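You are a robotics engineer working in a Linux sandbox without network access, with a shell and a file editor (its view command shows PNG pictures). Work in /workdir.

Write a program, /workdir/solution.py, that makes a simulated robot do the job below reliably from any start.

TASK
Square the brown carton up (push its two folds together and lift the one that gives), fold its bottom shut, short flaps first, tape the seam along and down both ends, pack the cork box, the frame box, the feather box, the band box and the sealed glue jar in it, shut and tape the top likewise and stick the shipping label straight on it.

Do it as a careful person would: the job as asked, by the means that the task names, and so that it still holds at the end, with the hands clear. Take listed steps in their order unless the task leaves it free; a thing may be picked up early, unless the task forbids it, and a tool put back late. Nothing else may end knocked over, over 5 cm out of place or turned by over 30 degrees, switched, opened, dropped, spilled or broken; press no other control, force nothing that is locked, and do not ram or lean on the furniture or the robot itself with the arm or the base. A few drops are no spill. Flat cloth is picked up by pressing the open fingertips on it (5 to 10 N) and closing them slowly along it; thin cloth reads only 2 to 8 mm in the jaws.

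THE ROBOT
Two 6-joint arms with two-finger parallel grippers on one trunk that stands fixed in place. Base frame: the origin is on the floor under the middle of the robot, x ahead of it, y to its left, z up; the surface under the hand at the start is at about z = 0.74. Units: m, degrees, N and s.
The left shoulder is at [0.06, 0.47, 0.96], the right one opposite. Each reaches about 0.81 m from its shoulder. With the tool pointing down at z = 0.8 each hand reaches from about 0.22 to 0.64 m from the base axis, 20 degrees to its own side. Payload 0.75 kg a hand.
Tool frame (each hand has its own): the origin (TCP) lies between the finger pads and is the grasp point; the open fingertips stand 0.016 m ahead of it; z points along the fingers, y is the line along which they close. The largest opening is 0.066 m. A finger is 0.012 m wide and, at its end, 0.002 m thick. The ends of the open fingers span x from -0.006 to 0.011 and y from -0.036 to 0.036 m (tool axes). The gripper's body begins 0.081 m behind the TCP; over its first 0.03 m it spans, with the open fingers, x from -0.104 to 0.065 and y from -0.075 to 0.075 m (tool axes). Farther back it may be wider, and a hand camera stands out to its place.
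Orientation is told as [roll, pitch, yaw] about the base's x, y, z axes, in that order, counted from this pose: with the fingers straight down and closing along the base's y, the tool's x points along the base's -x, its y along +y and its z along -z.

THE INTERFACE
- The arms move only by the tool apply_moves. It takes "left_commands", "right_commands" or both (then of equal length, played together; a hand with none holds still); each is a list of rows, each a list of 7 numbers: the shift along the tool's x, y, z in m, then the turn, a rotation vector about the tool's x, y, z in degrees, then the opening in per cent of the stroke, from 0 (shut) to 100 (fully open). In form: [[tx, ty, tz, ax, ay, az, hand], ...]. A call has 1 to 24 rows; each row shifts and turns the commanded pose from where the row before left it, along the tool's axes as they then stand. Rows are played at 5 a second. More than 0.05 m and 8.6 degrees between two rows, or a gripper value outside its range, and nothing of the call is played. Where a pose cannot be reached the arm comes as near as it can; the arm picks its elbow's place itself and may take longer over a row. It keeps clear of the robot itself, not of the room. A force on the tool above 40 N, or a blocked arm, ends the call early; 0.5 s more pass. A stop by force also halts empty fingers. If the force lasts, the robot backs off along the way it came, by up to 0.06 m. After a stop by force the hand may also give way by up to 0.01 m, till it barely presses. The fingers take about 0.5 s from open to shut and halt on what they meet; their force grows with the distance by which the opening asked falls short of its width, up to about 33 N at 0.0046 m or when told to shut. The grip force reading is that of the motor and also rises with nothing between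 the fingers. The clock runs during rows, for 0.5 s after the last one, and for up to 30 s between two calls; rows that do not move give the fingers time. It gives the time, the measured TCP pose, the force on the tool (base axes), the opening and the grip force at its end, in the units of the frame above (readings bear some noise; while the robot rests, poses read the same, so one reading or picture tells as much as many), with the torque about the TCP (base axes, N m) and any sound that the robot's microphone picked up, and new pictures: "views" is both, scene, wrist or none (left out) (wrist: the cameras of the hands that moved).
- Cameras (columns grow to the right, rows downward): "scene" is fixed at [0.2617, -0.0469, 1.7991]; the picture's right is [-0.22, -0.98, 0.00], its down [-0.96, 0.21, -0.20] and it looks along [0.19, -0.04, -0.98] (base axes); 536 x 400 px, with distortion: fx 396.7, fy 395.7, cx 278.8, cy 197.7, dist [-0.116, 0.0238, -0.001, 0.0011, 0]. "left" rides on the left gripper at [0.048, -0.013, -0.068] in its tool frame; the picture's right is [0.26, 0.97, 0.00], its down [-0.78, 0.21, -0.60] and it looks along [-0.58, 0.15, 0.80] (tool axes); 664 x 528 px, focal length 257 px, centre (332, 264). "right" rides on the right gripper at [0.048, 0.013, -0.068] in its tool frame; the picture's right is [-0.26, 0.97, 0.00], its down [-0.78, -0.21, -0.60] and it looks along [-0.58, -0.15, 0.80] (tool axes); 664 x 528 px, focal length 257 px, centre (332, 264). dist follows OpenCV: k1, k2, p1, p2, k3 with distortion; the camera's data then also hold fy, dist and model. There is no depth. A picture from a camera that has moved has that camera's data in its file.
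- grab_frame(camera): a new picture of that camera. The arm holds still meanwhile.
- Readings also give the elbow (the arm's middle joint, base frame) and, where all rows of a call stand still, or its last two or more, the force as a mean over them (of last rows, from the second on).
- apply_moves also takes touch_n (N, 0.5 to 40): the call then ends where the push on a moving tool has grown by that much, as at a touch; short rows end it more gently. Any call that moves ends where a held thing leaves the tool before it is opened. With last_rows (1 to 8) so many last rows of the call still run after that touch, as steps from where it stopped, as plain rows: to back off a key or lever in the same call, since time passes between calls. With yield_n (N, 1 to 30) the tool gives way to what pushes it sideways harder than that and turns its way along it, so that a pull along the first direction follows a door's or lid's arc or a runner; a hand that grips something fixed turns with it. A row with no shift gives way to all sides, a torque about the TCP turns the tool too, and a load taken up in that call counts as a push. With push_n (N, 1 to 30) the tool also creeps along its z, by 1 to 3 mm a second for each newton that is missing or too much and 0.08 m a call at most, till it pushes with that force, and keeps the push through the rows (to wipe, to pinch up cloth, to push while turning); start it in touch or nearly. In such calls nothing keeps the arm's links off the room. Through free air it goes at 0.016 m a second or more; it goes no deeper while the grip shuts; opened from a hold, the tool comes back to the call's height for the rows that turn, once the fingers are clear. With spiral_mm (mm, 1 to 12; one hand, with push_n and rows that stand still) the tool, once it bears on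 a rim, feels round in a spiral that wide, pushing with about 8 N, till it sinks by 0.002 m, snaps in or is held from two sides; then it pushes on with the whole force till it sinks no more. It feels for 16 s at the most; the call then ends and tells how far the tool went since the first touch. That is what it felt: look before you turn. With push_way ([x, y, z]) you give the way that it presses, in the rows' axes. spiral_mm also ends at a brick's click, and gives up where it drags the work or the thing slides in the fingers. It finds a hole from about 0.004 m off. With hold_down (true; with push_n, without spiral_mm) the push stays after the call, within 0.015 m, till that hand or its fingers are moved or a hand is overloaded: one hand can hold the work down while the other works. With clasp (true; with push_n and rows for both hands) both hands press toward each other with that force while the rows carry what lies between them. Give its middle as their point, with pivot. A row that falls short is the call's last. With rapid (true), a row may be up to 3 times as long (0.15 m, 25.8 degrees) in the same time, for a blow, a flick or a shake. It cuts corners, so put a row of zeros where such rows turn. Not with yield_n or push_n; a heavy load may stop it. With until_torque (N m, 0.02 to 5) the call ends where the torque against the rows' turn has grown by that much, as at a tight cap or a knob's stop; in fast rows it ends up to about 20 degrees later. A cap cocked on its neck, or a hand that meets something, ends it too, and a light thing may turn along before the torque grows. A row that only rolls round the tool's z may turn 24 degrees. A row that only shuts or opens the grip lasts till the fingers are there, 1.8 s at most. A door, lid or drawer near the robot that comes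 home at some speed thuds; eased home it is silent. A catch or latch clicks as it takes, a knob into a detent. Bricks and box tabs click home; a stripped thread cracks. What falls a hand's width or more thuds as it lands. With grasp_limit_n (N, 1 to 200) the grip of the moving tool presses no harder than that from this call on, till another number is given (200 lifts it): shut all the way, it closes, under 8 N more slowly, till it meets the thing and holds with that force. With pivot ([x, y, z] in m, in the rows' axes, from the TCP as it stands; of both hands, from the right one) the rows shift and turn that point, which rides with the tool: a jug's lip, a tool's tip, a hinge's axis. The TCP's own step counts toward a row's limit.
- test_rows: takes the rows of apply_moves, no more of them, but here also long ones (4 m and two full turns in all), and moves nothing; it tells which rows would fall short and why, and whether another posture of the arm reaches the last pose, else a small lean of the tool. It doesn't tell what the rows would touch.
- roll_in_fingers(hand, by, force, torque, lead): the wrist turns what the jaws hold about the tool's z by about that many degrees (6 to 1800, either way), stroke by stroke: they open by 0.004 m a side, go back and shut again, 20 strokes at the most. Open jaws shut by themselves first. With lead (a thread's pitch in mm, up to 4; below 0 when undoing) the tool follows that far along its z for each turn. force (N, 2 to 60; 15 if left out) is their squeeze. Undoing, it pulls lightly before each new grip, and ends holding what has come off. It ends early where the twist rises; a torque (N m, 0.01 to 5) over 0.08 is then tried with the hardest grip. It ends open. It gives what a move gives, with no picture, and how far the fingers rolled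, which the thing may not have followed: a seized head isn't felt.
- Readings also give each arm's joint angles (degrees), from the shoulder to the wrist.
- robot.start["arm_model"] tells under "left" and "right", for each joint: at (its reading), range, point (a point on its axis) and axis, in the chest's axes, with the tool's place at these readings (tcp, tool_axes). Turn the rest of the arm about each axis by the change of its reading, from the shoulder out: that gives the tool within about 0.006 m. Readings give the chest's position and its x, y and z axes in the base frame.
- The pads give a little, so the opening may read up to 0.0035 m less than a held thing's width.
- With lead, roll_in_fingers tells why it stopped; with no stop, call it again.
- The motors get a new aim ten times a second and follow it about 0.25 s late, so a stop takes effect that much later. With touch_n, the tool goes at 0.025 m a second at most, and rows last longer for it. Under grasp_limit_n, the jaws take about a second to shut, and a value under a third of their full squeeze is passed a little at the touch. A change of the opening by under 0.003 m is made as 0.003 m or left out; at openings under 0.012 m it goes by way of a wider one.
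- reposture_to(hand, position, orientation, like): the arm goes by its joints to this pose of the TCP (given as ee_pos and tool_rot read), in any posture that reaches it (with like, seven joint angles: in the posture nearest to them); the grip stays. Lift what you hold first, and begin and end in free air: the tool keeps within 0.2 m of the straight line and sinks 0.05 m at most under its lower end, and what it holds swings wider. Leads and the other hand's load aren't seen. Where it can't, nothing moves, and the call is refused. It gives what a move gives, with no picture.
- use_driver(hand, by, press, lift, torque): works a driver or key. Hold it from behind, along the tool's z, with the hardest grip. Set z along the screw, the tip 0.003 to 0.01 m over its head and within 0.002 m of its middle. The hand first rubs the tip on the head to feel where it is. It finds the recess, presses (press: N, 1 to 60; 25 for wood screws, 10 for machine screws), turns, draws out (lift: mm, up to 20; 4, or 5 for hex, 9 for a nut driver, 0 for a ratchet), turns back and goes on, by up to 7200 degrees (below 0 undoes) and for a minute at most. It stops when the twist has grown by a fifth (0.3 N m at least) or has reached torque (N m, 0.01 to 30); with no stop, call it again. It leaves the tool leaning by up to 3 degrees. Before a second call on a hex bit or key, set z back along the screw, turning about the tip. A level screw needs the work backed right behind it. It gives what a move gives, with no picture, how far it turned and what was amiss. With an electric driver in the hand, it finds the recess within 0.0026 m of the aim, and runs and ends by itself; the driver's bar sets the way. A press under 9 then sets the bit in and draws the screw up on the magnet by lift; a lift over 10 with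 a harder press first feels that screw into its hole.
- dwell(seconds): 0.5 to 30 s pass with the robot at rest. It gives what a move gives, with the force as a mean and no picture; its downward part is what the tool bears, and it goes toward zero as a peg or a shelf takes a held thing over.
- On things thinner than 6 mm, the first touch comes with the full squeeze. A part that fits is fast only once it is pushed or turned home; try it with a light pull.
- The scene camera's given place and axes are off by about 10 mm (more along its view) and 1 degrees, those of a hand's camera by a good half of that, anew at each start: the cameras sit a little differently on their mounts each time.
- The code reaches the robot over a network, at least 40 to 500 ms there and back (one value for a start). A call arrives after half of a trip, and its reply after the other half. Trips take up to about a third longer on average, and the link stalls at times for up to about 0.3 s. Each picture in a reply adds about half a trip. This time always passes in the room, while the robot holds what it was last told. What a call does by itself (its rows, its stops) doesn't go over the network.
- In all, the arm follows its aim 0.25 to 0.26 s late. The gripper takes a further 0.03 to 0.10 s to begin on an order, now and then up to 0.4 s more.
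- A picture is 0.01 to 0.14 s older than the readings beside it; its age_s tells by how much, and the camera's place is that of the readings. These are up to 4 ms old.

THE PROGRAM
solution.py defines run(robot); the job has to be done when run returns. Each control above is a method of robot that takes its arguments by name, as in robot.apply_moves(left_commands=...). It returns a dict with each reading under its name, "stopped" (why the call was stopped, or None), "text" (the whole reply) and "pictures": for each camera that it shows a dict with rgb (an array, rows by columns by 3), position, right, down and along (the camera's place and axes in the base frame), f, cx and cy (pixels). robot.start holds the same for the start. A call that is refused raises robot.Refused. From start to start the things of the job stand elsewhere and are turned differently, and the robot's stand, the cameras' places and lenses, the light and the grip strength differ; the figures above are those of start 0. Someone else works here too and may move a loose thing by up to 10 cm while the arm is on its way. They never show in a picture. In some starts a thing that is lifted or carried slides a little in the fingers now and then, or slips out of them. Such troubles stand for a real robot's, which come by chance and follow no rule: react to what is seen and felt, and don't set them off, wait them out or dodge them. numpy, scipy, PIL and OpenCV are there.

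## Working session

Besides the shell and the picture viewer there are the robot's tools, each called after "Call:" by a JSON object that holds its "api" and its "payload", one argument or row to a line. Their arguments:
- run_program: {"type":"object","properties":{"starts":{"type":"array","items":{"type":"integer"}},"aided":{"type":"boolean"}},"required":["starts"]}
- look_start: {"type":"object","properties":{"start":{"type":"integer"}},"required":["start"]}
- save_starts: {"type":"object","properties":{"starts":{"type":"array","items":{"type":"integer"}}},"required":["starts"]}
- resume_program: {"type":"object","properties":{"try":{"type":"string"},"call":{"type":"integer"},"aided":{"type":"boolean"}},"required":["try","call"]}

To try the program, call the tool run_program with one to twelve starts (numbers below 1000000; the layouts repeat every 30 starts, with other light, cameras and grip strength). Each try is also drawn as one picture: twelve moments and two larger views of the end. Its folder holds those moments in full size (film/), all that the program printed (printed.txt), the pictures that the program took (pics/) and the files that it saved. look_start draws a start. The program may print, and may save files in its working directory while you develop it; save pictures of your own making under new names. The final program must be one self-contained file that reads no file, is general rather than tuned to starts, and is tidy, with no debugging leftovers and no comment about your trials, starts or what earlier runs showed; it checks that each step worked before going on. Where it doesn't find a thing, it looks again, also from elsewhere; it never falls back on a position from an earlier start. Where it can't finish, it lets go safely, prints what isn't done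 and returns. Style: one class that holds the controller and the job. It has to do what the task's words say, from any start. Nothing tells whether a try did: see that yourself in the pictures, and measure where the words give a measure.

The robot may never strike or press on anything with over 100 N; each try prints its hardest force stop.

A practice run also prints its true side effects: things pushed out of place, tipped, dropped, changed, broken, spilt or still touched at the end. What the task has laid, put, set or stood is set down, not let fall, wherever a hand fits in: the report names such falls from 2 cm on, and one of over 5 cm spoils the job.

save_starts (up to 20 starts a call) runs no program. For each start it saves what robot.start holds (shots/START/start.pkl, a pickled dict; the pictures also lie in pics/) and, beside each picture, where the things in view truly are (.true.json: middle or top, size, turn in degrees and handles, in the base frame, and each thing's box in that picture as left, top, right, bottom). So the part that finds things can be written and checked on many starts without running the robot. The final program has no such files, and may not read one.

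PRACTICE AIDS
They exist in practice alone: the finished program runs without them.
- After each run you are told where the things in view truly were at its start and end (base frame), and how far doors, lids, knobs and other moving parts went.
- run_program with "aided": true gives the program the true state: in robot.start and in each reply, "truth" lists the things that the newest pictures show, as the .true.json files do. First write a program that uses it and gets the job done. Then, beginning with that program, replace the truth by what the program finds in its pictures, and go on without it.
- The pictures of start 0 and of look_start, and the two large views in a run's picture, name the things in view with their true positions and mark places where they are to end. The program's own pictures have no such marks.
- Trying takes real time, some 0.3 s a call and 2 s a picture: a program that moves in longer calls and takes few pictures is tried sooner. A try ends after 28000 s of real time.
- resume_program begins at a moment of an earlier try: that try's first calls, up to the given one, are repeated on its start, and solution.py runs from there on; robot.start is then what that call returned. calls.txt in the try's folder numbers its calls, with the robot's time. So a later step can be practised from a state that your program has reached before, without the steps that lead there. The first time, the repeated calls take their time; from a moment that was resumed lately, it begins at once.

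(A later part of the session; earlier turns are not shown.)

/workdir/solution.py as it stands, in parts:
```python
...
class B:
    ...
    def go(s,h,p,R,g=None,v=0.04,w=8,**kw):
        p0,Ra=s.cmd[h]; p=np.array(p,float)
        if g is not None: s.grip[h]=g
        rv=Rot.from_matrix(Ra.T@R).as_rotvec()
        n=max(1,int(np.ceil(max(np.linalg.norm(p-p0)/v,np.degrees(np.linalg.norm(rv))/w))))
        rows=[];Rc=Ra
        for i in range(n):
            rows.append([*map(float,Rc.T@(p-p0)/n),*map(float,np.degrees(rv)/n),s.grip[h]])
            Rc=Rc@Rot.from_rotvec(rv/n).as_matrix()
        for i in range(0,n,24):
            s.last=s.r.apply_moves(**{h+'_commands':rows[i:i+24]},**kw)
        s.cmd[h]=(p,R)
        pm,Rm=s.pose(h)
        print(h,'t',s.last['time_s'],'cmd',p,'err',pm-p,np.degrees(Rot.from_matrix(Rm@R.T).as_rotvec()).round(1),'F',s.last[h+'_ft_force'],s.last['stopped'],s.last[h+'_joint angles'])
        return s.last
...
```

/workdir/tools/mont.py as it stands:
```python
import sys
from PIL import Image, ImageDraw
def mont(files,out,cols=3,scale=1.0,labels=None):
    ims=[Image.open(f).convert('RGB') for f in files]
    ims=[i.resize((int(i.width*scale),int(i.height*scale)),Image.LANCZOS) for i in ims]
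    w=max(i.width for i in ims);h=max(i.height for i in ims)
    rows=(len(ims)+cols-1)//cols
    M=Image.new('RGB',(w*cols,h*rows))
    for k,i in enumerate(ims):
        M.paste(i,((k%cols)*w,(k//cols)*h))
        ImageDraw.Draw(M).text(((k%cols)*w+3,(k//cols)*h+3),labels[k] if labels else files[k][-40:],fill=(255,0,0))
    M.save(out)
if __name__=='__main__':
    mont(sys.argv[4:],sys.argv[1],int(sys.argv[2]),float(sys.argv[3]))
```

Call:
{"api": "run_program", "payload": {
  "starts": [0],
  "aided": true
}}

```text
start 0: the program ran to its end; ended at 35 s after 21 calls; force stops 0; side effects: none; picture: runs/004_start0/film.png
truly, at the start (base frame, m): brown carton middle [0.39, -0.174, 0.742], turned -68.0 degrees; cork box middle [0.325, 0.031, 0.753], turned 174.0 degrees; brown carton inside top [0.348, -0.191, 0.818], turned -68.0 degrees; frame box middle [0.448, 0.032, 0.76], turned 171.0 degrees; feather box middle [0.336, 0.216, 0.755], turned 150.0 degrees; band box middle [0.481, 0.24, 0.754], turned 179.0 degrees; sealed glue jar middle [0.467, 0.149, 0.759], turned -27.0 degrees; shipping label middle [0.568, 0.125, 0.815], turned -110.0 degrees; brown carton left bottom flap middle [0.3, -0.178, 0.748], turned to 0.0 degrees (shut 90.0, open 0.0); brown carton left wall middle [0.378, -0.146, 0.748], turned to 2.0 degrees (shut 90.0, open 0.0); brown carton front bottom flap middle [0.307, -0.208, 0.742], turned to 0.0 degrees (shut 90.0, open 0.0); brown carton left top flap middle [0.457, -0.115, 0.748], turned to 0.0 degrees (shut 90.0, open 0.0); brown carton front top flap middle [0.472, -0.141, 0.742], turned to 0.0 degrees (shut 90.0, open 0.0); brown carton back bottom flap middle [0.363, -0.347, 0.751], turned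 to 0.0 degrees (shut 90.0, open 0.0); brown carton back wall middle [0.446, -0.313, 0.751], turned to 178.0 degrees (shut 90.0, open 0.0); label feeder middle [0.593, 0.116, 0.777], turned -110.0 degrees
truly, at the end (base frame, m): cork box middle [0.325, 0.031, 0.753], turned 174.0 degrees; brown carton inside top [0.348, -0.191, 0.818], turned -68.0 degrees; frame box middle [0.448, 0.032, 0.76], turned 171.0 degrees; feather box middle [0.336, 0.216, 0.755], turned 150.0 degrees; band box middle [0.481, 0.24, 0.754], turned 179.0 degrees; sealed glue jar middle [0.467, 0.149, 0.759], turned -27.0 degrees; shipping label middle [0.568, 0.125, 0.815], turned -110.0 degrees; label feeder middle [0.593, 0.116, 0.777], turned -110.0 degrees; glued skirt middle [0.355, -0.758, 0.781], turned 90.0 degrees; glued skirt middle [0.445, -0.758, 0.781], turned 90.0 degrees; brown carton left top flap middle [0.457, -0.115, 0.748], turned to 0.0 degrees (shut 90.0, open 0.0); glued skirt middle [0.4, -0.842, 0.781], turned 90.0 degrees; brown carton front top flap middle [0.472, -0.141, 0.742], turned to 0.0 degrees (shut 90.0, open 0.0); red tape gun middle [0.476, -0.519, 0.769], turned 13.0 degrees; brown carton left wall middle [0.378, -0.146, 0.748], turned to 2.0 degrees (shut 90.0, open 0.0); glued skirt middle [0.535, -0.758, 0.781], turned 90.0 degrees
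truly, parts that move: brown carton left bottom flap turns from 90 (shut) to 0 (open) degrees: 0 at the start, 0 to 0 on the way, 0 at the end; brown carton left wall turns from 90 (shut) to 0 (open) degrees: 2 at the start, 2 to 2 on the way, 2 at the end; brown carton front bottom flap turns from 90 (shut) to 0 (open) degrees: 0 at the start, 0 to 0 on the way, 0 at the end; brown carton left top flap turns from 90 (shut) to 0 (open) degrees: 0 at the start, 0 to 0 on the way, 0 at the end; brown carton front top flap turns from 90 (shut) to 0 (open) degrees: 0 at the start, 0 to 0 on the way, 0 at the end; brown carton back bottom flap turns from 90 (shut) to 0 (open) degrees: 0 at the start, 0 to 0 on the way, 0 at the end; brown carton back wall turns from 90 (shut) to 0 (open) degrees: 178 at the start, 178 to 178 on the way, 178 at the end; brown carton back top flap turns from 90 (shut) to 0 (open) degrees: 0 at the start, 0 to 0 on the way, 0 at the end
66.2]
[{'name': 'cork box', 'centre': [0.325, 0.031, 0.753], 'size': [0.084, 0.055, 0.027], 'yaw': 174.0, 'tilt': 0, 'foot_top_z': [0.74, 0.767]}, {'name': 'brown carton inside', 'top': [0.348, -0.191, 0.818], 'size': [0.198, 0.138], 'yaw': -68.0}, {'name': 'frame box', 'centre': [0.448, 0.032, 0.76], 'size': [0.095, 0.042, 0.04], 'yaw': 171.0, 'tilt': 0, 'foot_top_z': [0.74, 0.78]}, {'name': 'feather box', 'centre': [0.336, 0.216, 0.755], 'size': [0.09, 0.05, 0.03], 'yaw': 150.0, 'tilt': 0, 'foot_top_z': [0.74, 0.77]}, {'name': 'band box', 'centre': [0.481, 0.24, 0.754], 'size': [0.06, 0.045, 0.029], 'yaw': 179.0, 'tilt': 0, 'foot_top_z': [0.74, 0.769]}, {'name': 'sealed glue jar', 'centre': [0.467, 0.149, 0.759], 'size': [0.044, 0.044, 0.038], 'yaw': -27.0, 'tilt': 0, 'foot_top_z': [0.74, 0.778]}, {'name': 'shipping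 label', 'centre': [0.568, 0.125, 0.815], 'size': [0.076, 0.114, 0.0], 'yaw': -110.0, 'tilt': 0, 'foot_top_z': [0.814, 0.816]}, {'name': 'label feeder', 'centre': [0.593, 0.116, 0.777], 'size': [0.12, 0.118, 0.075], 'yaw': -110.0, 'tilt': 0, 'foot_top_z': [0.74, 0.815]}, {'name': 'glued skirt', 'centre': [0.355, -0.758, 0.781], 'size': [0.063, 0.063, 0.067], 'yaw': 90.0, 'tilt': 0, 'foot_top_z': [0.747, 0.815]}, {'name': 'glued skirt', 'centre': [0.445, -0.758, 0.781], 'size': [0.063, 0.063, 0.067], 'yaw': 90.0, 'tilt': 0, 'foot_top_z': [0.747, 0.815]}, {'name': 'brown carton left top flap', 'centre': [0.457, -0.115, 0.748], 'handles': [[0.485, -0.103, 0.748]], 'moves': 'turns', 'axis': [-0.37, 0.93, -0.03], 'pivot': [0.422, -0.129, 0.748], 'now': 0.0, 'shut_open': [90.0, 0.0]}, {'name': 'glued skirt', 'centre': [0.4, -0.842, 0.781], 'size': [0.063, 0.063, 0.067], 'yaw': 90.0, 'tilt': 0, 'foot_top_z': [0.747, 0.815]}, {'name': 'brown carton front top flap', 'centre': [0.472, -0.141, 0.742], 'handles': [[0.5, -0.13, 0.742]], 'moves': 'turns', 'axis': [0.37, -0.93, 0.0], 'pivot': [0.437, -0.155, 0.742], 'now': 0.0, 'shut_open': [90.0, 0.0]}, {'name': 'red tape gun', 'centre': [0.476, -0.519, 0.769], 'size': [0.307, 0.125, 0.058], 'yaw': 13.0, 'tilt': 0, 'foot_top_z': [0.74, 0.798], 'handles': [[0.389, -0.557, 0.769]]}, {'name': 'brown carton left wall', 'centre': [0.378, -0.146, 0.748], 'moves': 'turns', 'axis': [-0.93, -0.37, 0.0], 'pivot': [0.406, -0.216, 0.749], 'now': 2.0, 'shut_open': [90.0, 0.0]}, {'name': 'glued skirt', 'centre': [0.535, -0.758, 0.781], 'size': [0.063, 0.063, 0.067], 'yaw': 90.0, 'tilt': 0, 'foot_top_z': [0.747, 0.815]}]
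```

```bash
cd /workdir; ls runs/004_start0 runs/004_start0/*/; cut -c1-260 runs/004_start0/printed.txt; head -c 800 runs/004_start0/calls.txt
```

```text
runs/004_start0:
calls.txt
film
film.png
pics
printed.txt
solution.py

runs/004_start0/film/:
00_0s.png
01_6s.png
02_6s.png
03_12s.png
04_16s.png
05_22s.png
06_22s.png
07_28s.png
08_34s.png
09_35s.png
10_35s.png
11_35s.png

runs/004_start0/pics/:
000_left.json
000_left.png
000_right.json
000_right.png
000_scene.json
000_scene.png
005_right.json
005_right.png
007_right.json
007_right.png
008_right.json
008_right.png
009_right.json
009_right.png
010_right.json
010_right.png
013_right.json
013_right.png
013_scene.json
013_scene.png
014_right.json
014_right.png
015_right.json
015_right.png
016_right.json
016_right.png
018_right.json
018_right.png
022_left.json
022_left.png
023_left.json
023_left.png
024_left.json
024_left.png
026_left.json
026_left.png
026_scene.json
026_scene.png
['Refused', 'start']
right t 1.4 cmd [ 0.45 -0.2   1.  ] err [-0.001  -0.0016  0.0017] [ 0.2  0.1 -0.1] F [-8.4, -5.6, -3.1] None [34.5, 23.2, 0.0, 68.9, 0.3, 87.9, 34.5]
time_s: 1.4
left_ee_pos: [0.3338, 0.1178, 1.0073]
left_tool_rot: [0.7, 0.5, -0.1]
left_ft_force: [1.3, -2.8, 1.4]
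left_moment: [0.15, 0.1, 0.0]
left_grip_width: 0.0659
left_gripper_force: 0.0
left_joint angles: [52.1, 18.1, 0.0, 75.6, 0.0, 87.2, 52.0]
left_elbow: [0.1523, 0.352, 1.2269]
right_ee_pos: [0.449, -0.2016, 1.0017]
right_tool_rot: [0.2, 0.1, -0.1]
right_ft_force: [-8.4, -5.6, -3.1]
right_moment: [0.1, -0.19, -0.02]
right_grip_width: 0.0659
right_gripper_force: 0.0
right_joint angles: [34.5, 23.2, 0.0, 68.9, 0.3, 87.9, 34.5]
right_elbow: [0.202, -0.3722, 1.2118]
right joints allow a turn about the tool's z of: [140.0, -210.0]
chest position: [-0.0001, 0.0, 0.9601]
chest axes: [[1.0, 0.0, 0.0], [0.0, 1.0, 0.0], [0.0, 0.0, 1.0]]
right t 2.2 cmd [ 0.45 -0.2   1.  ] err [ 0.0001 -0.0016  0.0017] [ 0.2  0.1 -0. ] F [-8.8, -4.9, -3.5] None [34.4, 23.4, 0.0, 68.6, 0.3, 88.0, 34.4]
right t 3.1 cmd [ 0.45 -0.2   1.  ] err [ 0.0001 -0.0016  0.0017] [ 0.2  0.1 -0. ] F [-8.2, -5.3, -3.7] None [34.4, 23.4, 0.0, 68.6, 0.3, 88.0, 34.4]
right t 4.0 cmd [ 0.45 -0.2   1.  ] err [ 0.0001 -0.0016  0.0017] [ 0.2  0.1 -0. ] F [-8.4, -4.5, -3.5] None [34.4, 23.4, 0.0, 68.6, 0.3, 88.0, 34.4]
right t 5.6 cmd [ 0.52 -0.2   0.98] err [ 0.0013 -0.0013 -0.0131] [-0.6  1.9 -0.6] F [7.0, 5.7, 0.2] None [37.7, 19.9, 0.0, 87.2, -27.0, 49.5, 51.5]
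right t 7.0 cmd [ 0.58 -0.1   0.96] err [-0.0036 -0.0032  0.0011] [ 0.4  0.5 -0. ] F [-7.0, -7.4, -0.5] None [44.2, 37.7, 0.0, 63.3, -38.8, 50.8, 61.9]
right t 8.8 cmd [ 0.58 -0.3   0.96] err [-0.0006  0.0019 -0.0156] [-0.1  1.5 -0.3] F [7.2, 4.4, -1.5] None [24.4, 18.5, 0.0, 98.4, -38.4, 27.7, 53.4]
right t 10.1 cmd [ 0.58 -0.3   0.86] err [-0.0002  0.001   0.0071] [ 0.9 -0.4 -0.7] F [-0.1, 0.7, 2.0] None [24.3, 26.3, 0.0, 104.2, -69.1, 18.1, 86.7]
right t 11.8 cmd [ 0.58 -0.1   0.86] err [-0.001  -0.0006  0.002 ] [ 0.3 -0.  -0.1] F [-6.6, -6.4, -0.2] None [44.3, 45.4, 0.0, 69.2, -48.6, 40.9, 75.4]
right t 14.0 cmd [ 0.45 -0.3   0.95] err [ 0.0016  0.0029 -0.009 ] [ 0.3  0.9 -0. ] F [8.3, 3.6, -0.8] None [23.5, 16.9, 0.0, 90.4, 0.7, 73.5, 23.3]
right t 15.7 cmd [ 0.43 -0.46  0.9 ] err [-0.0005  0.0045 -0.0067] [0.8 1.5 0.1] F [8.0, 0.0, -0.5] None [1.8, 10.9, 0.0, 109.1, 0.9, 61.4, 1.2]
time_s: 15.7
left_ee_pos: [0.3339, 0.1179, 1.0073]
left_tool_rot: [0.7, 0.5, -0.1]
left_ft_force: [0.7, -1.9, 2.0]
left_moment: [0.17, 0.08, 0.03]
left_grip_width: 0.0659
left_gripper_force: 0.1
left_joint angles: [52.1, 18.1, 0.0, 75.6, 0.0, 87.2, 52.0]
left_elbow: [0.1523, 0.352, 1.2269]
right_ee_pos: [0.4295, -0.4555, 0.8933]
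right_tool_rot: [0.8, 1.5, 0.1]
right_ft_force: [8.0, 0.0, -0.5]
right_moment: [-0.02, 0.21, 0.02]
right_grip_width: 0.0659
right_gripper_force: 0.2
right_joint angles: [1.8, 10.9, 0.0, 109.1, 0.9, 61.4, 1.2]
right_elbow: [0.175, -0.4659, 1.243]
right joints allow a turn about the tool's z of: [170.0, -170.0]
chest position: [-0.0001, 0.0, 0.9601]
chest axes: [[1.0, 0.0, 0.0], [0.0, 1.0, 0.0], [0.0, 0.0, 1.0]]
[{'name': 'brown carton', 'centre': [0.39, -0.174, 0.742], 'size': [0.21, 0.101, 0.004], 'yaw': -68.0, 'tilt': 0, 'foot_top_z': [0.74, 0.743]}, {'name': 'cork box', 'centre': [0.325, 0.031, 0.753], 'size': [0.084, 0.055, 0.027], 'yaw': 174.0, 'tilt': 0, 'foot_
right t 17.0 cmd [ 0.5  -0.46  0.84] err [-0.0059  0.0034  0.0005] [0.8 0.6 0.1] F [-6.8, 0.5, 1.2] None [1.4, 26.0, 0.0, 97.0, 1.0, 57.7, 0.8]
right t 20.1 cmd [ 0.48 -0.36  0.8 ] err [-0.0018  0.0005  0.002 ] [ 0.8  0.2 -0.1] F [-7.3, -2.4, 1.5] None [22.8, 34.1, 0.0, 93.8, -20.0, 61.4, 123.8]
right t 21.6 cmd [ 0.52 -0.38  0.79] err [-0.0013  0.0016  0.0006] [ 1.1  0.2 -0.3] F [-7.7, -4.5, 1.6] None [25.3, 47.8, 0.0, 77.1, -35.4, 77.2, 130.5]
right t 22.9 cmd [ 0.42 -0.38  0.79] err [-0.001  -0.0017 -0.0081] [-0.3  1.1 -0.5] F [6.1, 2.5, -3.8] None [31.0, 37.2, 0.0, 102.4, -35.6, 69.3, 142.6]
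right t 26.2 cmd [ 0.42 -0.38  0.9 ] err [-0.0038  0.0008 -0.0097] [ 0.3  1.2 -0.3] F [0.3, -0.1, -3.8] None [14.0, 10.6, 0.0, 110.2, 0.7, 60.3, 13.9]
right t 28.4 cmd [ 0.3  -0.65  1.  ] err [-0.0011  0.0051 -0.0114] [ 1.9  0.5 -0.2] F [-1.0, 0.1, -3.6] None [-37.1, -9.0, 0.0, 114.0, 1.2, 76.6, -37.3]
left t 30.1 cmd [0.5  0.12 0.9 ] err [-0.0024 -0.0002  0.0022] [-0.   0.1  0.2] F [-11.5, 9.3, -2.7] None [38.6, 47.4, 0.0, 45.9, 0.1, 86.8, 38.8]
left t 32.4 cmd [0.47 0.14 0.83] err [ 0.0007  0.0007 -0.0087] [0.3 1.  0.9] F [5.3, -5.2, -3.4] None [45.4, 29.8, 0.0, 109.0, -88.7, 17.8, 108.2]
left t 34.0 cmd [0.56 0.24 0.83] err [-0.0758 -0.0843 -0.0098] [ 0.9  0.2 73.9] F [5.3, -4.6, -5.4] None [36.7, 28.8, 0.0, 111.3, -173.4, 4.2, 173.8]
left t 35.0 cmd [0.3 0.6 1. ] err [ 0.1806 -0.4432 -0.179 ] [-13.7 -42.3 -33.4] F [6.0, -4.6, -5.0] None [37.1, 28.3, 0.0, 111.9, -164.7, 4.1, 166.2]
[{'name': 'cork box', 'centre': [0.325, 0.031, 0.753], 'size': [0.084, 0.055, 0.027], 'yaw': 174.0, 'tilt': 0, 'foot_top_z': [0.74, 0.767]}, {'name': 'brown carton inside', 'top': [0.348, -0.191, 0.818], 'size': [0.198, 0.138], 'yaw': -68.0}, {'name': 'frame b
1 1.4 s apply_moves
2 2.2 s apply_moves
3 3.1 s apply_moves
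4 4.0 s apply_moves
5 5.6 s apply_moves
6 7.0 s apply_moves
7 8.8 s apply_moves
8 10.1 s apply_moves
9 11.8 s apply_moves
10 14.0 s apply_moves
11 15.7 s apply_moves
12 17.0 s apply_moves
13 20.1 s apply_moves
14 21.6 s apply_moves
15 22.9 s apply_moves
16 26.2 s apply_moves
17 28.4 s apply_moves
18 30.1 s apply_moves
19 32.4 s apply_moves
20 34.0 s apply_moves
21 35.0 s apply_moves
```

View /workdir/runs/004_start0/film.png

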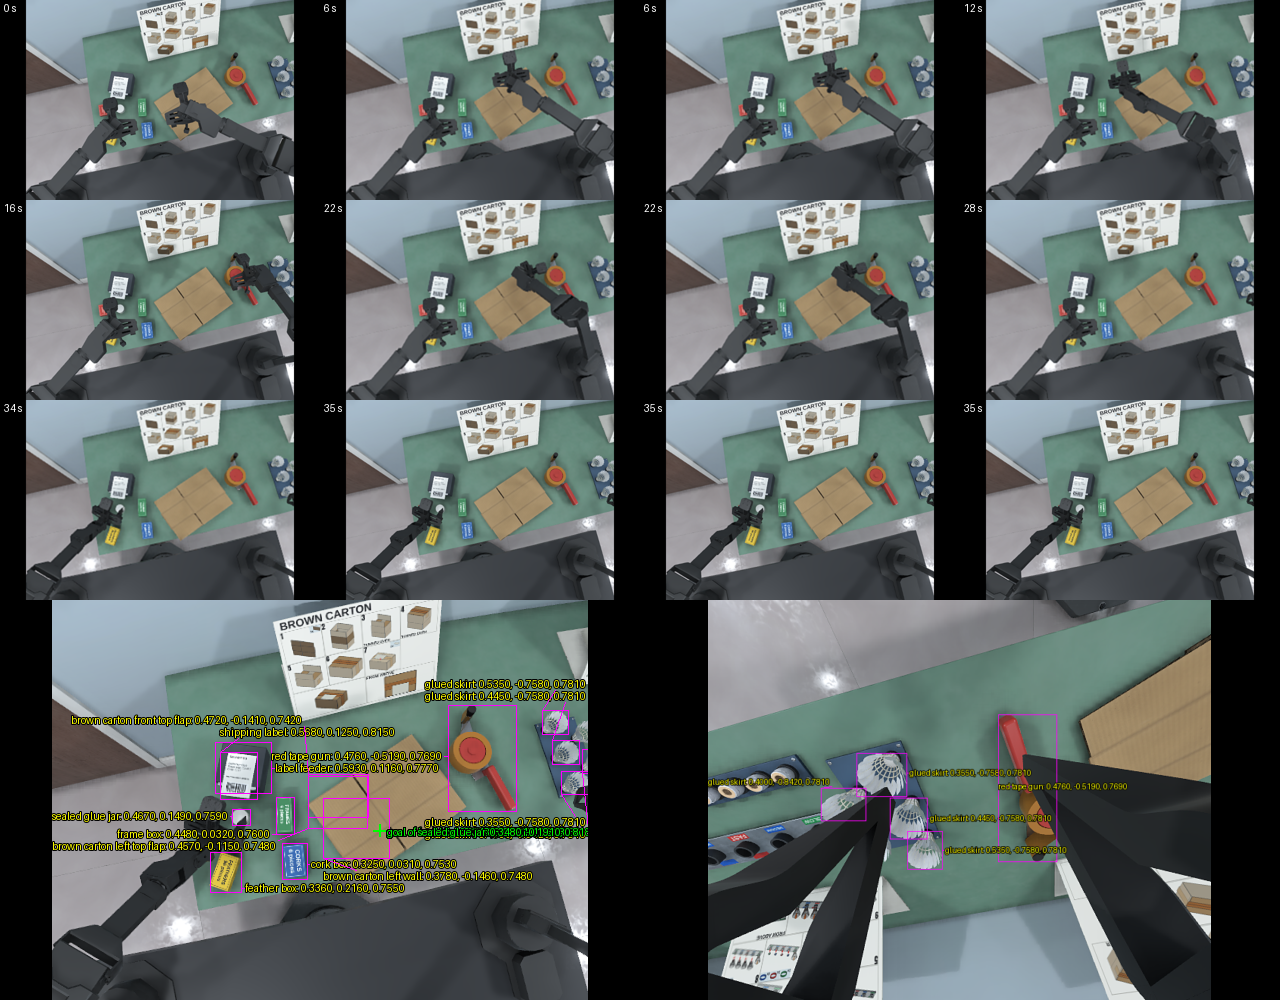

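```bash
cd /workdir && python3 -c "
from PIL import Image
import sys; sys.path.insert(0,'tools')
from mont import mont
P='runs/004_start0/pics/'
for n in ['005','007','008','009','010']:
    Image.open(P+n+'_right.png').rotate(180).save('tmp/r'+n+'.png')
mont(['tmp/r%s.png'%n for n in ['007','008','010','009']],'tmp/a.png',2,1.3)
mont([P+n+'_right.png' for n in ['013','014','015','016']],'tmp/b.png',2,1.2)
"
```

```text
(no output)
```

View /workdir/tmp/a.png

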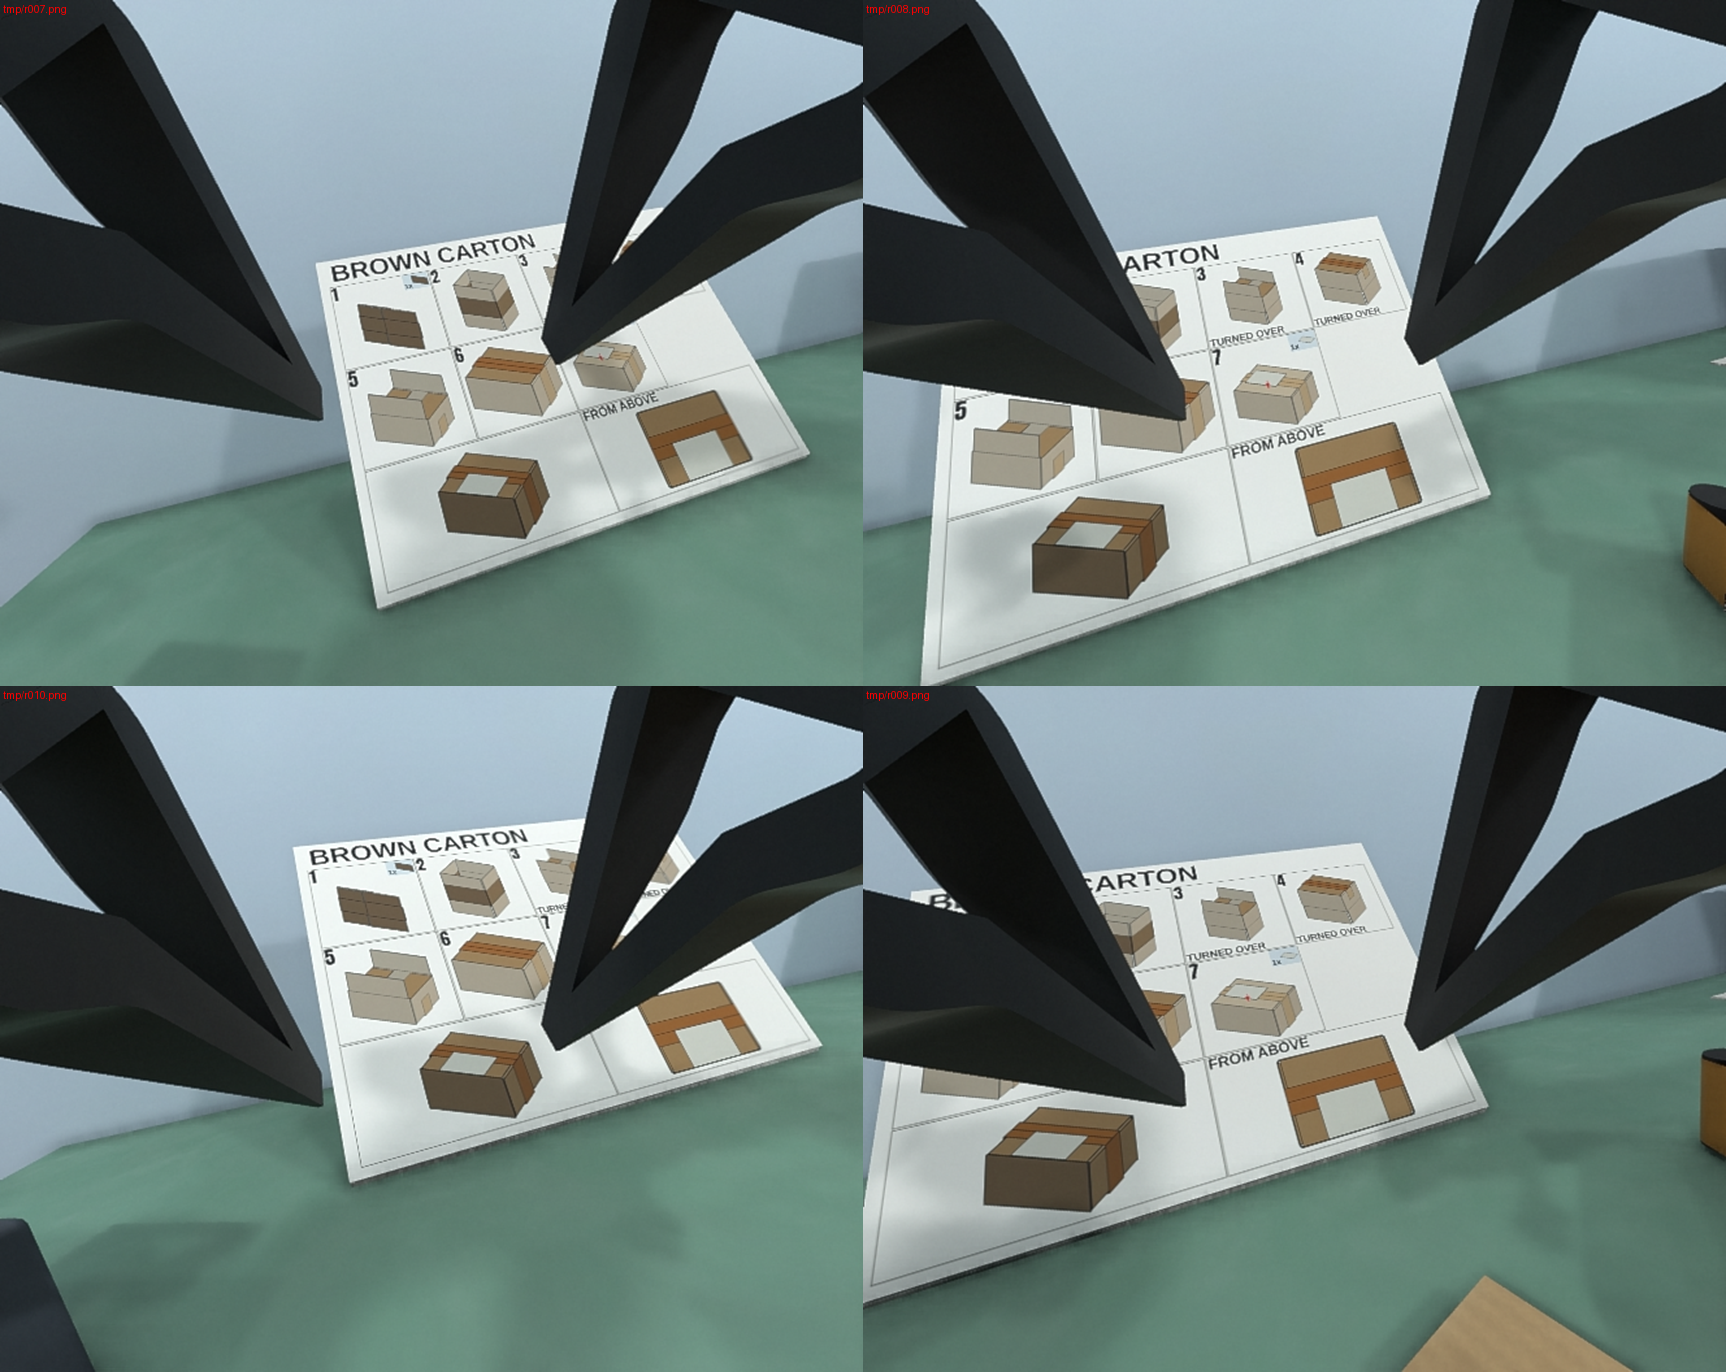

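View /workdir/tmp/b.png

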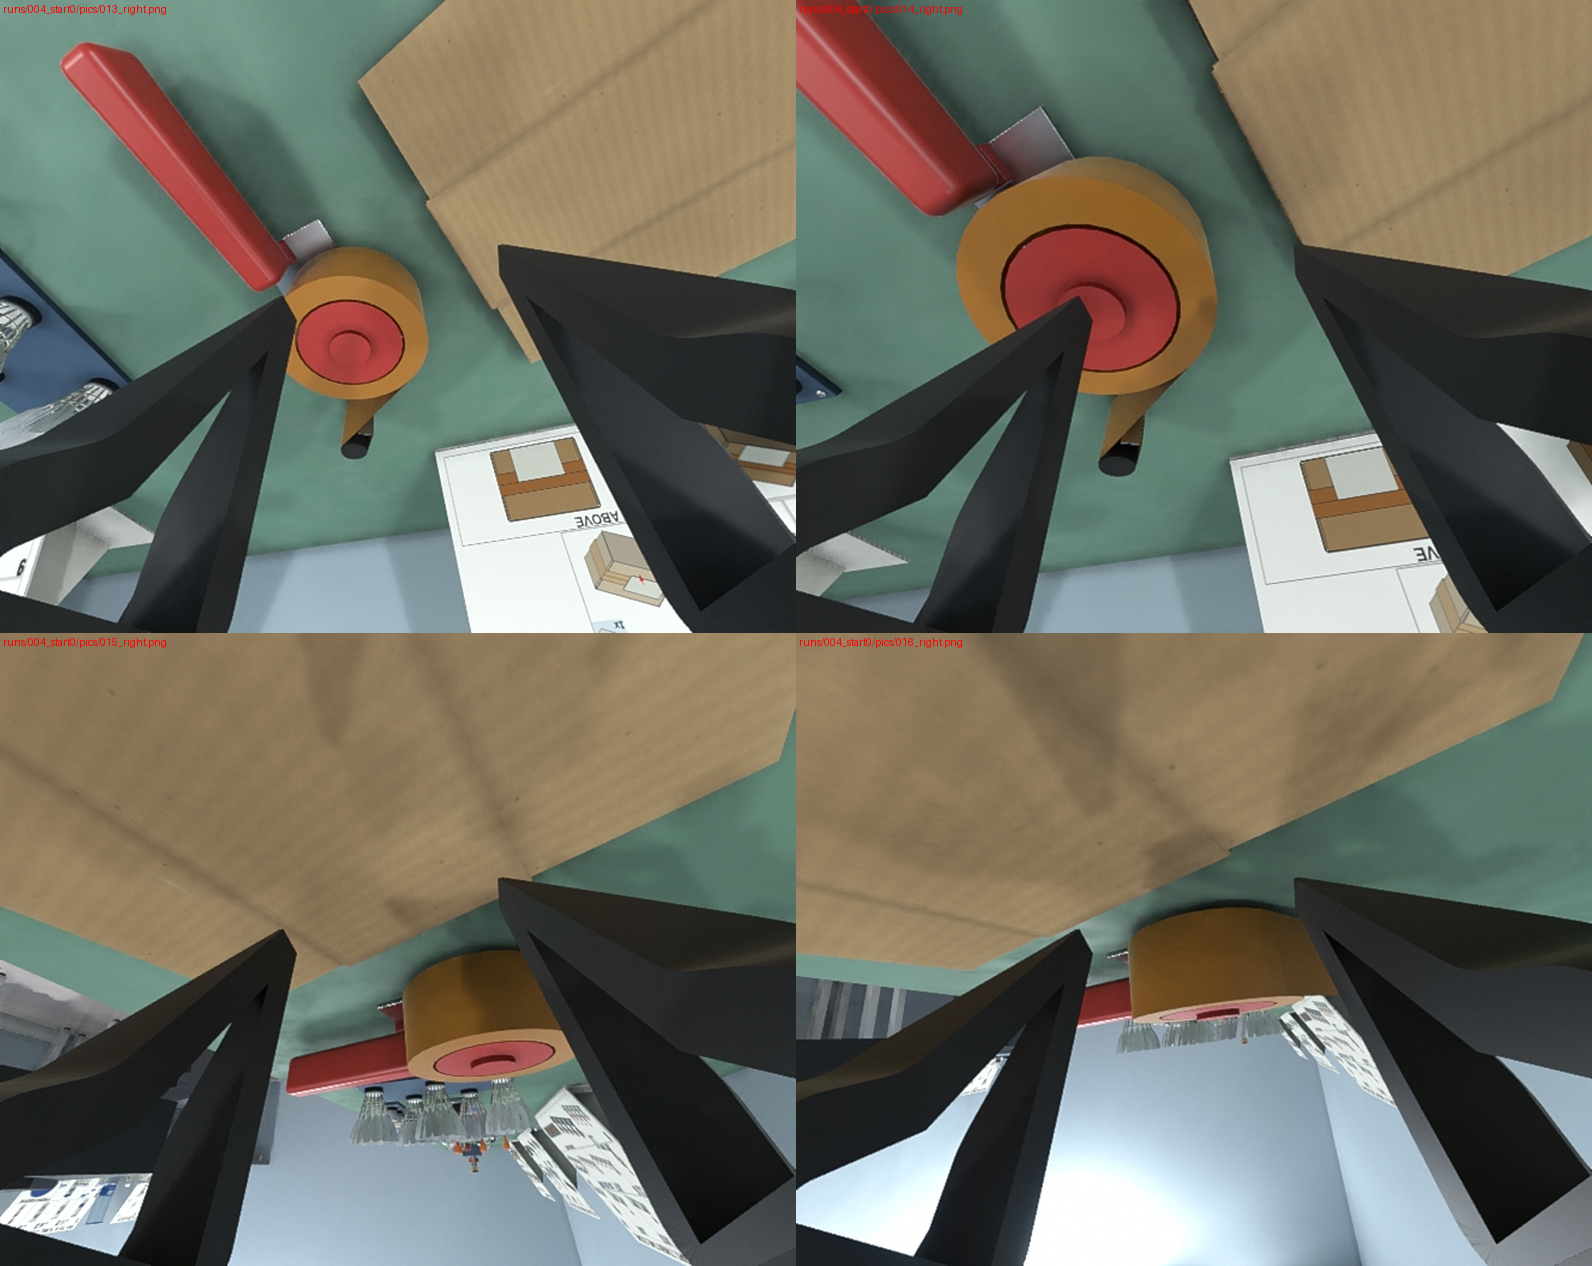

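```bash
cd /workdir && python3 -c "
from PIL import Image
import sys; sys.path.insert(0,'tools')
from mont import mont
P='runs/004_start0/pics/'
Image.open(P+'026_scene.png').crop((360,90,500,220)).resize((560,520),Image.BICUBIC).save('tmp/c1.png')
Image.open('shots/20/pics/000_scene.png').crop((370,290,490,400)).resize((560,520),Image.BICUBIC).save('tmp/c2.png')
mont([P+n+'_left.png' for n in ['022','023']]+['tmp/c1.png','tmp/c2.png'],'tmp/b.png',2,1)
"
```

```text
(no output)
```

View /workdir/tmp/b.png

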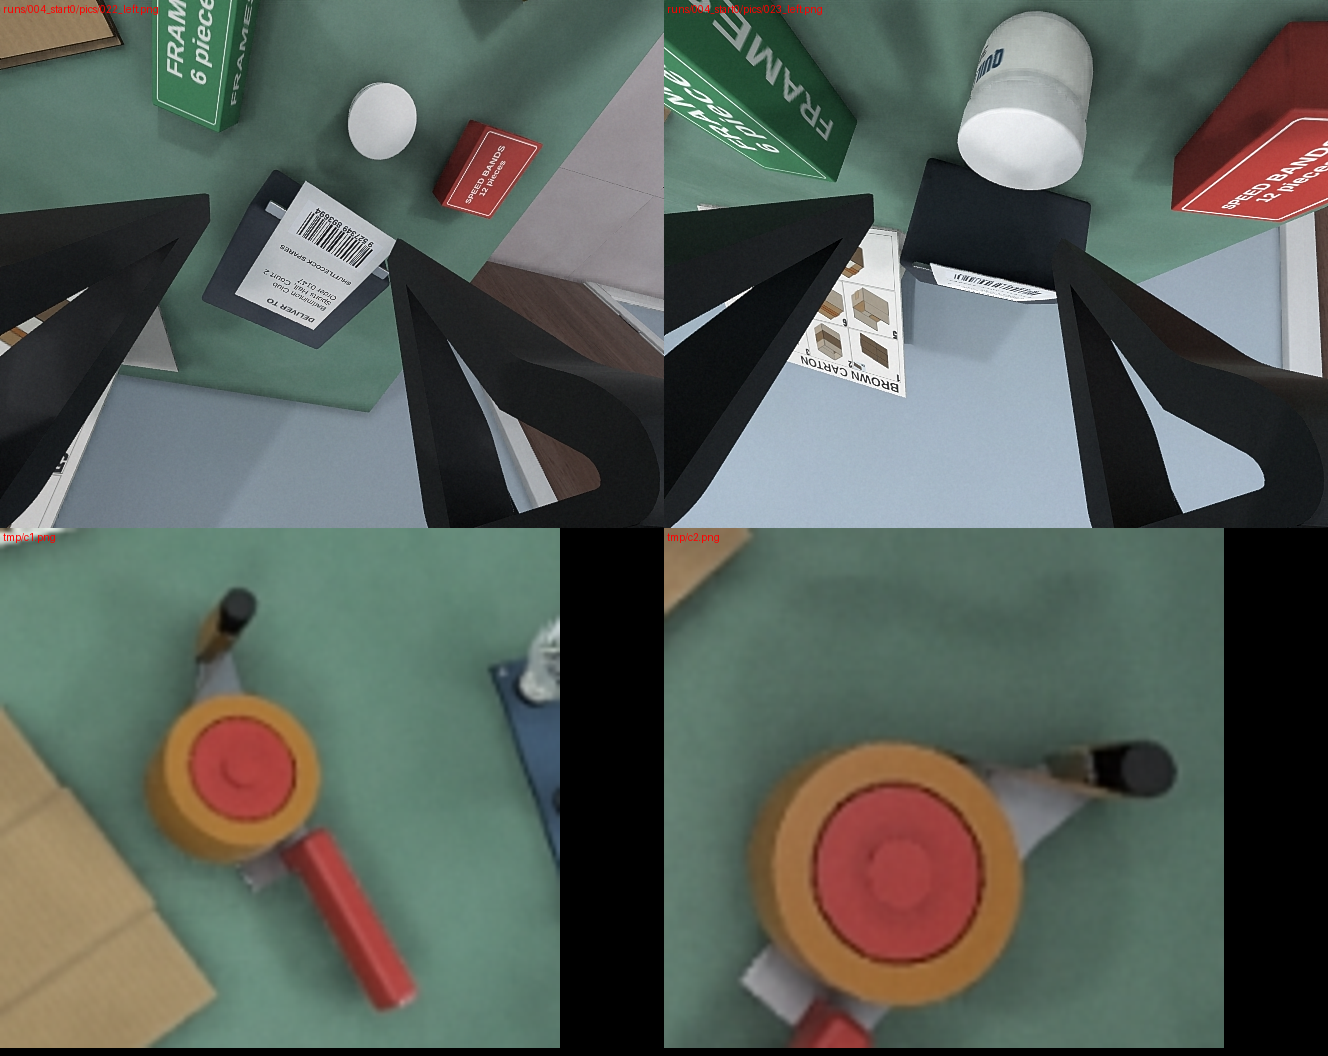

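```bash
cd /workdir && cat > tools/lib.py <<'E'
import json, pickle
import numpy as np
from scipy.spatial.transform import Rotation as Rot
from PIL import Image
np.set_printoptions(precision=4, suppress=True, linewidth=220)
R0=np.diag([-1.,1,-1])
RT=np.array([[0,0,1.],[0,1,0],[-1,0,0]])
Z=np.array([0,0,1.]); X=np.array([1.,0,0]); Y=np.array([0,1.,0])
L,R_='left','right'
def rpy(*r): return Rot.from_euler('xyz',np.ravel(r),degrees=True).as_matrix()@R0
def to_rpy(R): return Rot.from_matrix(R@R0).as_euler('xyz',degrees=True)
def unit(v):
    v=np.asarray(v,float); return v/np.linalg.norm(v)
def rot(axis,deg):
    a=unit(axis); t=np.radians(deg); K=np.array([[0,-a[2],a[1]],[a[2],0,-a[0]],[-a[1],a[0],0]])
    return np.eye(3)+np.sin(t)*K+(1-np.cos(t))*K@K
def rvec(R): return np.degrees(Rot.from_matrix(R).as_rotvec())
def hd(deg): return np.array([np.cos(np.radians(deg)),np.sin(np.radians(deg)),0])
def frame(z,y):
    z=unit(z); y=unit(y-z*(y@z)); return np.column_stack([np.cross(y,z),y,z])
def V(*a): return np.array(a,float)
LIM=np.array([[-175,175],[-104,70],[2,178],[-175,175],[-105,126],[-175,175]],float)
UP,FO,TO,OFF=0.30585,0.3,0.1997,11.228
def shoulder(h): return V(0.06,0.47 if h==L else -0.47,0.96)
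def fk(h,q,full=False):
    s=-1 if h==L else 1
    A=rot(Z,s*q[0]); e=shoulder(h)+A@rot(Y,q[1]+OFF)@Z*UP
    B=A@rot(Y,q[1]+q[2]-90); w=e+B@X*FO
    R=B@rot(X,s*q[3])@rot(Y,q[4])@rot(X,s*q[5])@RT
    p=w+R[:,2]*TO
    return (p,R,e,w) if full else (p,R)
def ik_all(h,p,R):
    s=-1 if h==L else 1
    d=p-R[:,2]*TO-shoulder(h); r=np.hypot(d[0],d[1]); D=np.linalg.norm(d)
    c=(UP**2+FO**2-D*D)/(2*UP*FO)
    if abs(c)>=1: return []
    psi=np.degrees(np.arctan2(d[1],d[0]))
    a=np.degrees(np.arctan2(r,d[2])-np.arccos((UP**2+D*D-FO**2)/(2*UP*D)))
    q2=a-OFF; q3=180-np.degrees(np.arccos(c))+OFF
    M=(rot(Z,psi)@rot(Y,q2+q3-90)).T@R@RT.T
    out=[]
    for k in (1,-1):
        q5=k*np.degrees(np.arccos(np.clip(M[0,0],-1,1)))
        q4=np.degrees(np.arctan2(k*M[1,0],-k*M[2,0])); q6=np.degrees(np.arctan2(k*M[0,1],k*M[0,2]))
        out.append(V(s*psi,q2,q3,s*q4,q5,s*q6))
    return out
def margin(q): return min((q-LIM[:,0]).min(),(LIM[:,1]-q).min())
def ik(h,p,R,near):
    c=[]
    for q in ik_all(h,p,R):
        for i in (3,5): q[i]+=360*np.round((near[i]-q[i])/360)
        c.append(q)
    return min(c,key=lambda q:np.abs(q-near).sum()) if c else None
def line(a,b,v=0.04,w=8,n=None):
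    rv=rvec(a[1].T@b[1]); an=np.linalg.norm(rv)
    n=n or max(1,int(np.ceil(max(np.linalg.norm(b[0]-a[0])/v,an/w))))
    return [(a[0]+(b[0]-a[0])*i/n,a[1]@Rot.from_rotvec(np.radians(rv)*i/n).as_matrix()) for i in range(1,n+1)]
class B:
    def __init__(s,robot):
        s.r=robot; s.last=robot.start; s.T={}; s.n=0; s.verbose=True
        s.cmd={h:s.pose(h) for h in (L,R_)}
        s.grip={h:(100. if s.last[h+'_grip_width']>0.064 else 0.) for h in (L,R_)}
        s.take(robot.start)
    def take(s,r):
        s.last=r
        for t in r.get('truth') or []:
            t['t']=r['time_s']; s.T[t['name'].replace('brown carton ','')]=t
    def pose(s,h): return np.array(s.last[h+'_ee_pos'],float), rpy(s.last[h+'_tool_rot'])
    def q(s,h): return np.delete(np.array(s.last[h+'_joint angles'],float),2)
    def F(s,h): return np.array(s.last[h+'_ft_force'])
    def play(s,paths,tag='',**kw):
        n=max(len(p) for p in paths.values()); views=kw.pop('views',None)
        for i in range(0,n,24):
            args={}
            for h,P in paths.items():
                rows=[]
                for k in range(i,min(n,i+24)):
                    t=P[min(k,len(P)-1)]; p0,Ra=s.cmd[h]
                    if len(t)>2: s.grip[h]=t[2]
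                    rows.append([*map(float,Ra.T@(t[0]-p0)),*map(float,rvec(Ra.T@t[1])),float(s.grip[h])]); s.cmd[h]=t[:2]
                args[h+'_commands']=rows
            if views and i+24>=n: args['views']=views
            s.take(s.r.apply_moves(**args,**kw)); s.n+=1
            if s.last['stopped']: break
        for h in paths: s.show(h,tag)
        if s.last['stopped']:
            print('STOP',s.last['stopped'])
            for h in paths: s.cmd[h]=s.pose(h)
        return s.last
    def show(s,h,tag=''):
        if not s.verbose: return
        pm,Rm=s.pose(h); p,R=s.cmd[h]
        print(f"#{s.n} {tag} {h[0]} t{s.last['time_s']} p",pm.round(4).tolist(),'e',((pm-p)*1e3).round(1).tolist(),rvec(Rm@R.T).round(1).tolist(),'F',s.last[h+'_ft_force'],'M',s.last[h+'_moment'],'g',s.last[h+'_grip_width'],'q',s.q(h).round().astype(int).tolist())
    def go(s,h,p=None,R=None,g=None,v=0.04,w=8,tag='',n=None,**kw):
        if g is not None: s.grip[h]=g
        t=(s.cmd[h][0] if p is None else np.array(p,float), s.cmd[h][1] if R is None else R)
        return s.play({h:line(s.cmd[h],t,v,w,n)},tag,**kw)
    def by(s,h,d,**kw): return s.go(h,s.cmd[h][0]+np.array(d,float),**kw)
    def jpath(s,h,p,R,flip=None):
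        q0=ik(h,*s.cmd[h],s.q(h))
        c=[q for q in ik_all(h,np.array(p,float),R) if margin(q)>0 and (flip is None or (q[4]<0)==flip)]
        if not c: raise RuntimeError(f'no ik {h} {p} {ik_all(h,np.array(p,float),R)}')
        q1=min(c,key=lambda q:np.abs(q-q0).sum())
        for n in range(1,200):
            P=[fk(h,q0+(q1-q0)*i/n) for i in range(n+1)]
            if np.abs(q1-q0).max()/n<12 and all(np.linalg.norm(a[0]-b[0])<0.045 and np.linalg.norm(rvec(a[1].T@b[1]))<8.3 for a,b in zip(P,P[1:])): return P[1:]
    def jgo(s,h,p,R,g=None,flip=None,tag='',**kw):
        if g is not None: s.grip[h]=g
        return s.play({h:s.jpath(h,p,R,flip)},tag,**kw)
    def settle(s,h,p,R=None,tol=0.001,it=4):
        p=np.array(p,float)
        for i in range(it):
            e=p-s.pose(h)[0]
            if np.linalg.norm(e)<tol: break
            s.by(h,e*0.8,tag='settle')
    def pic(s,cam):
        r=s.r.grab_frame(camera=cam); s.n+=1
        if 'left_ee_pos' in r: s.take(r)
        return r
    def joints(s):
        print('   J',{''.join(w[0] for w in k.split()):t['now'] for k,t in s.T.items() if 'now' in t and t['t']==s.last['time_s']}, [ (k,t.get('centre',t.get('top')),t['yaw'],t.get('tilt')) for k,t in s.T.items() if k in('brown carton','inside') and t['t']==s.last['time_s']])
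E
cat > tools/mk.sh <<'E'
#!/bin/bash
cd /workdir; cat tools/lib.py "$@" > solution.py; python3 -m py_compile solution.py
E
chmod +x tools/mk.sh; mkdir -p exp
python3 -c "
import sys; sys.path.insert(0,'tools')
from lib import *
for s in [0,1,5]:
  d=pickle.load(open(f'shots/{s}/start.pkl','rb'))
  for h in (L,R_):
    q=np.delete(d['arm_model'][h]['at'],2); p,R=fk(h,q)
    print(p-d[h+'_ee_pos'],p-d['arm_model'][h]['tcp']-V(0,0,.96),rvec(R.T@rpy(d[h+'_tool_rot'])),ik(h,p,R,q)-q)
"
cat > exp/e1.py <<'E'
def run(robot):
    b=B(robot)
    b.jgo(R_,[0.3,-0.65,1.0],rpy(0,0,0))
    b.jgo(L,[0.3,0.4,1.0],rpy(0,0,0),views='both')
    b.joints()
    r=robot.test_rows(right_commands=[[0,0,0,0,0,0,100]]); print({k:v for k,v in r.items() if k!='truth'})
    r=robot.test_rows(right_commands=[[-1,0,0,0,0,0,100]]); print({k:v for k,v in r.items() if k!='truth'})
    c=V(0.39,-0.174,0.74); u=hd(-68); n=np.cross(Z,u)
    fl=c-0.105*u; fr=c+0.255*u
    Rl=frame(-Z,n); Rr=frame(-Z*np.cos(.6)-u*np.sin(.6),n)
    b.jgo(L,fl-0.02*u+0.1*Z,Rl,g=50)
    b.go(L,fl-0.02*u+0.04*Z)
    r=b.go(L,fl-0.02*u-0.01*Z,touch_n=4,v=0.004); print(r['text'])
    r=robot.test_rows(left_commands=[[0,0,0,0,0,0,50]]); print({k:v for k,v in r.items() if k!='truth'})
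    b.go(L)
    for i in range(4): b.by(L,-0.004*Z)
    for i in range(6): b.by(L,0.004*Z)
    b.settle(L,fl-0.008*u+0.017*Z)
    b.jgo(R_,fr+0.035*u+0.1*Z,Rr,g=50)
    b.go(R_,fr+0.035*u+0.04*Z)
    r=b.go(R_,fr+0.035*u-0.01*Z,touch_n=4,v=0.004)
    b.by(R_,0.001*Z,views='both')
    for i in range(10):
        b.by(R_,-0.008*u); b.joints()
    b.play({L:[b.cmd[L]],R_:[b.cmd[R_]]},views='both'); b.joints()
E
tools/mk.sh exp/e1.py
```

```text
[-0.0001 -0.0001  0.0003] [-0.0001 -0.      0.0001] [ 0.0177 -0.0595 -0.0172] [ 0.  0.  0.  0. -0.  0.]
[-0.  0.  0.] [-0.0001  0.      0.    ] [-0.0389 -0.0503  0.0003] [-0.  0.  0. -0. -0. -0.]
[ 0.     -0.0002  0.0001] [-0.0001 -0.0001  0.0001] [-0.0482 -0.0102 -0.0388] [-0. -0. -0.  0.  0.  0.]
[ 0.      0.0001 -0.0001] [-0.0001  0.      0.    ] [ 0.0055 -0.0622  0.0872] [ 0.  0.  0.  0. -0.  0.]
[-0.0002 -0.0001  0.    ] [-0.0001  0.      0.    ] [-0.0461 -0.0446 -0.0572] [ 0.  0.  0.  0. -0.  0.]
[ 0.0001  0.0003 -0.    ] [-0.0001 -0.      0.0001] [ 0.0187 -0.0592  0.0961] [ 0.  0.  0. -0. -0.  0.]
```

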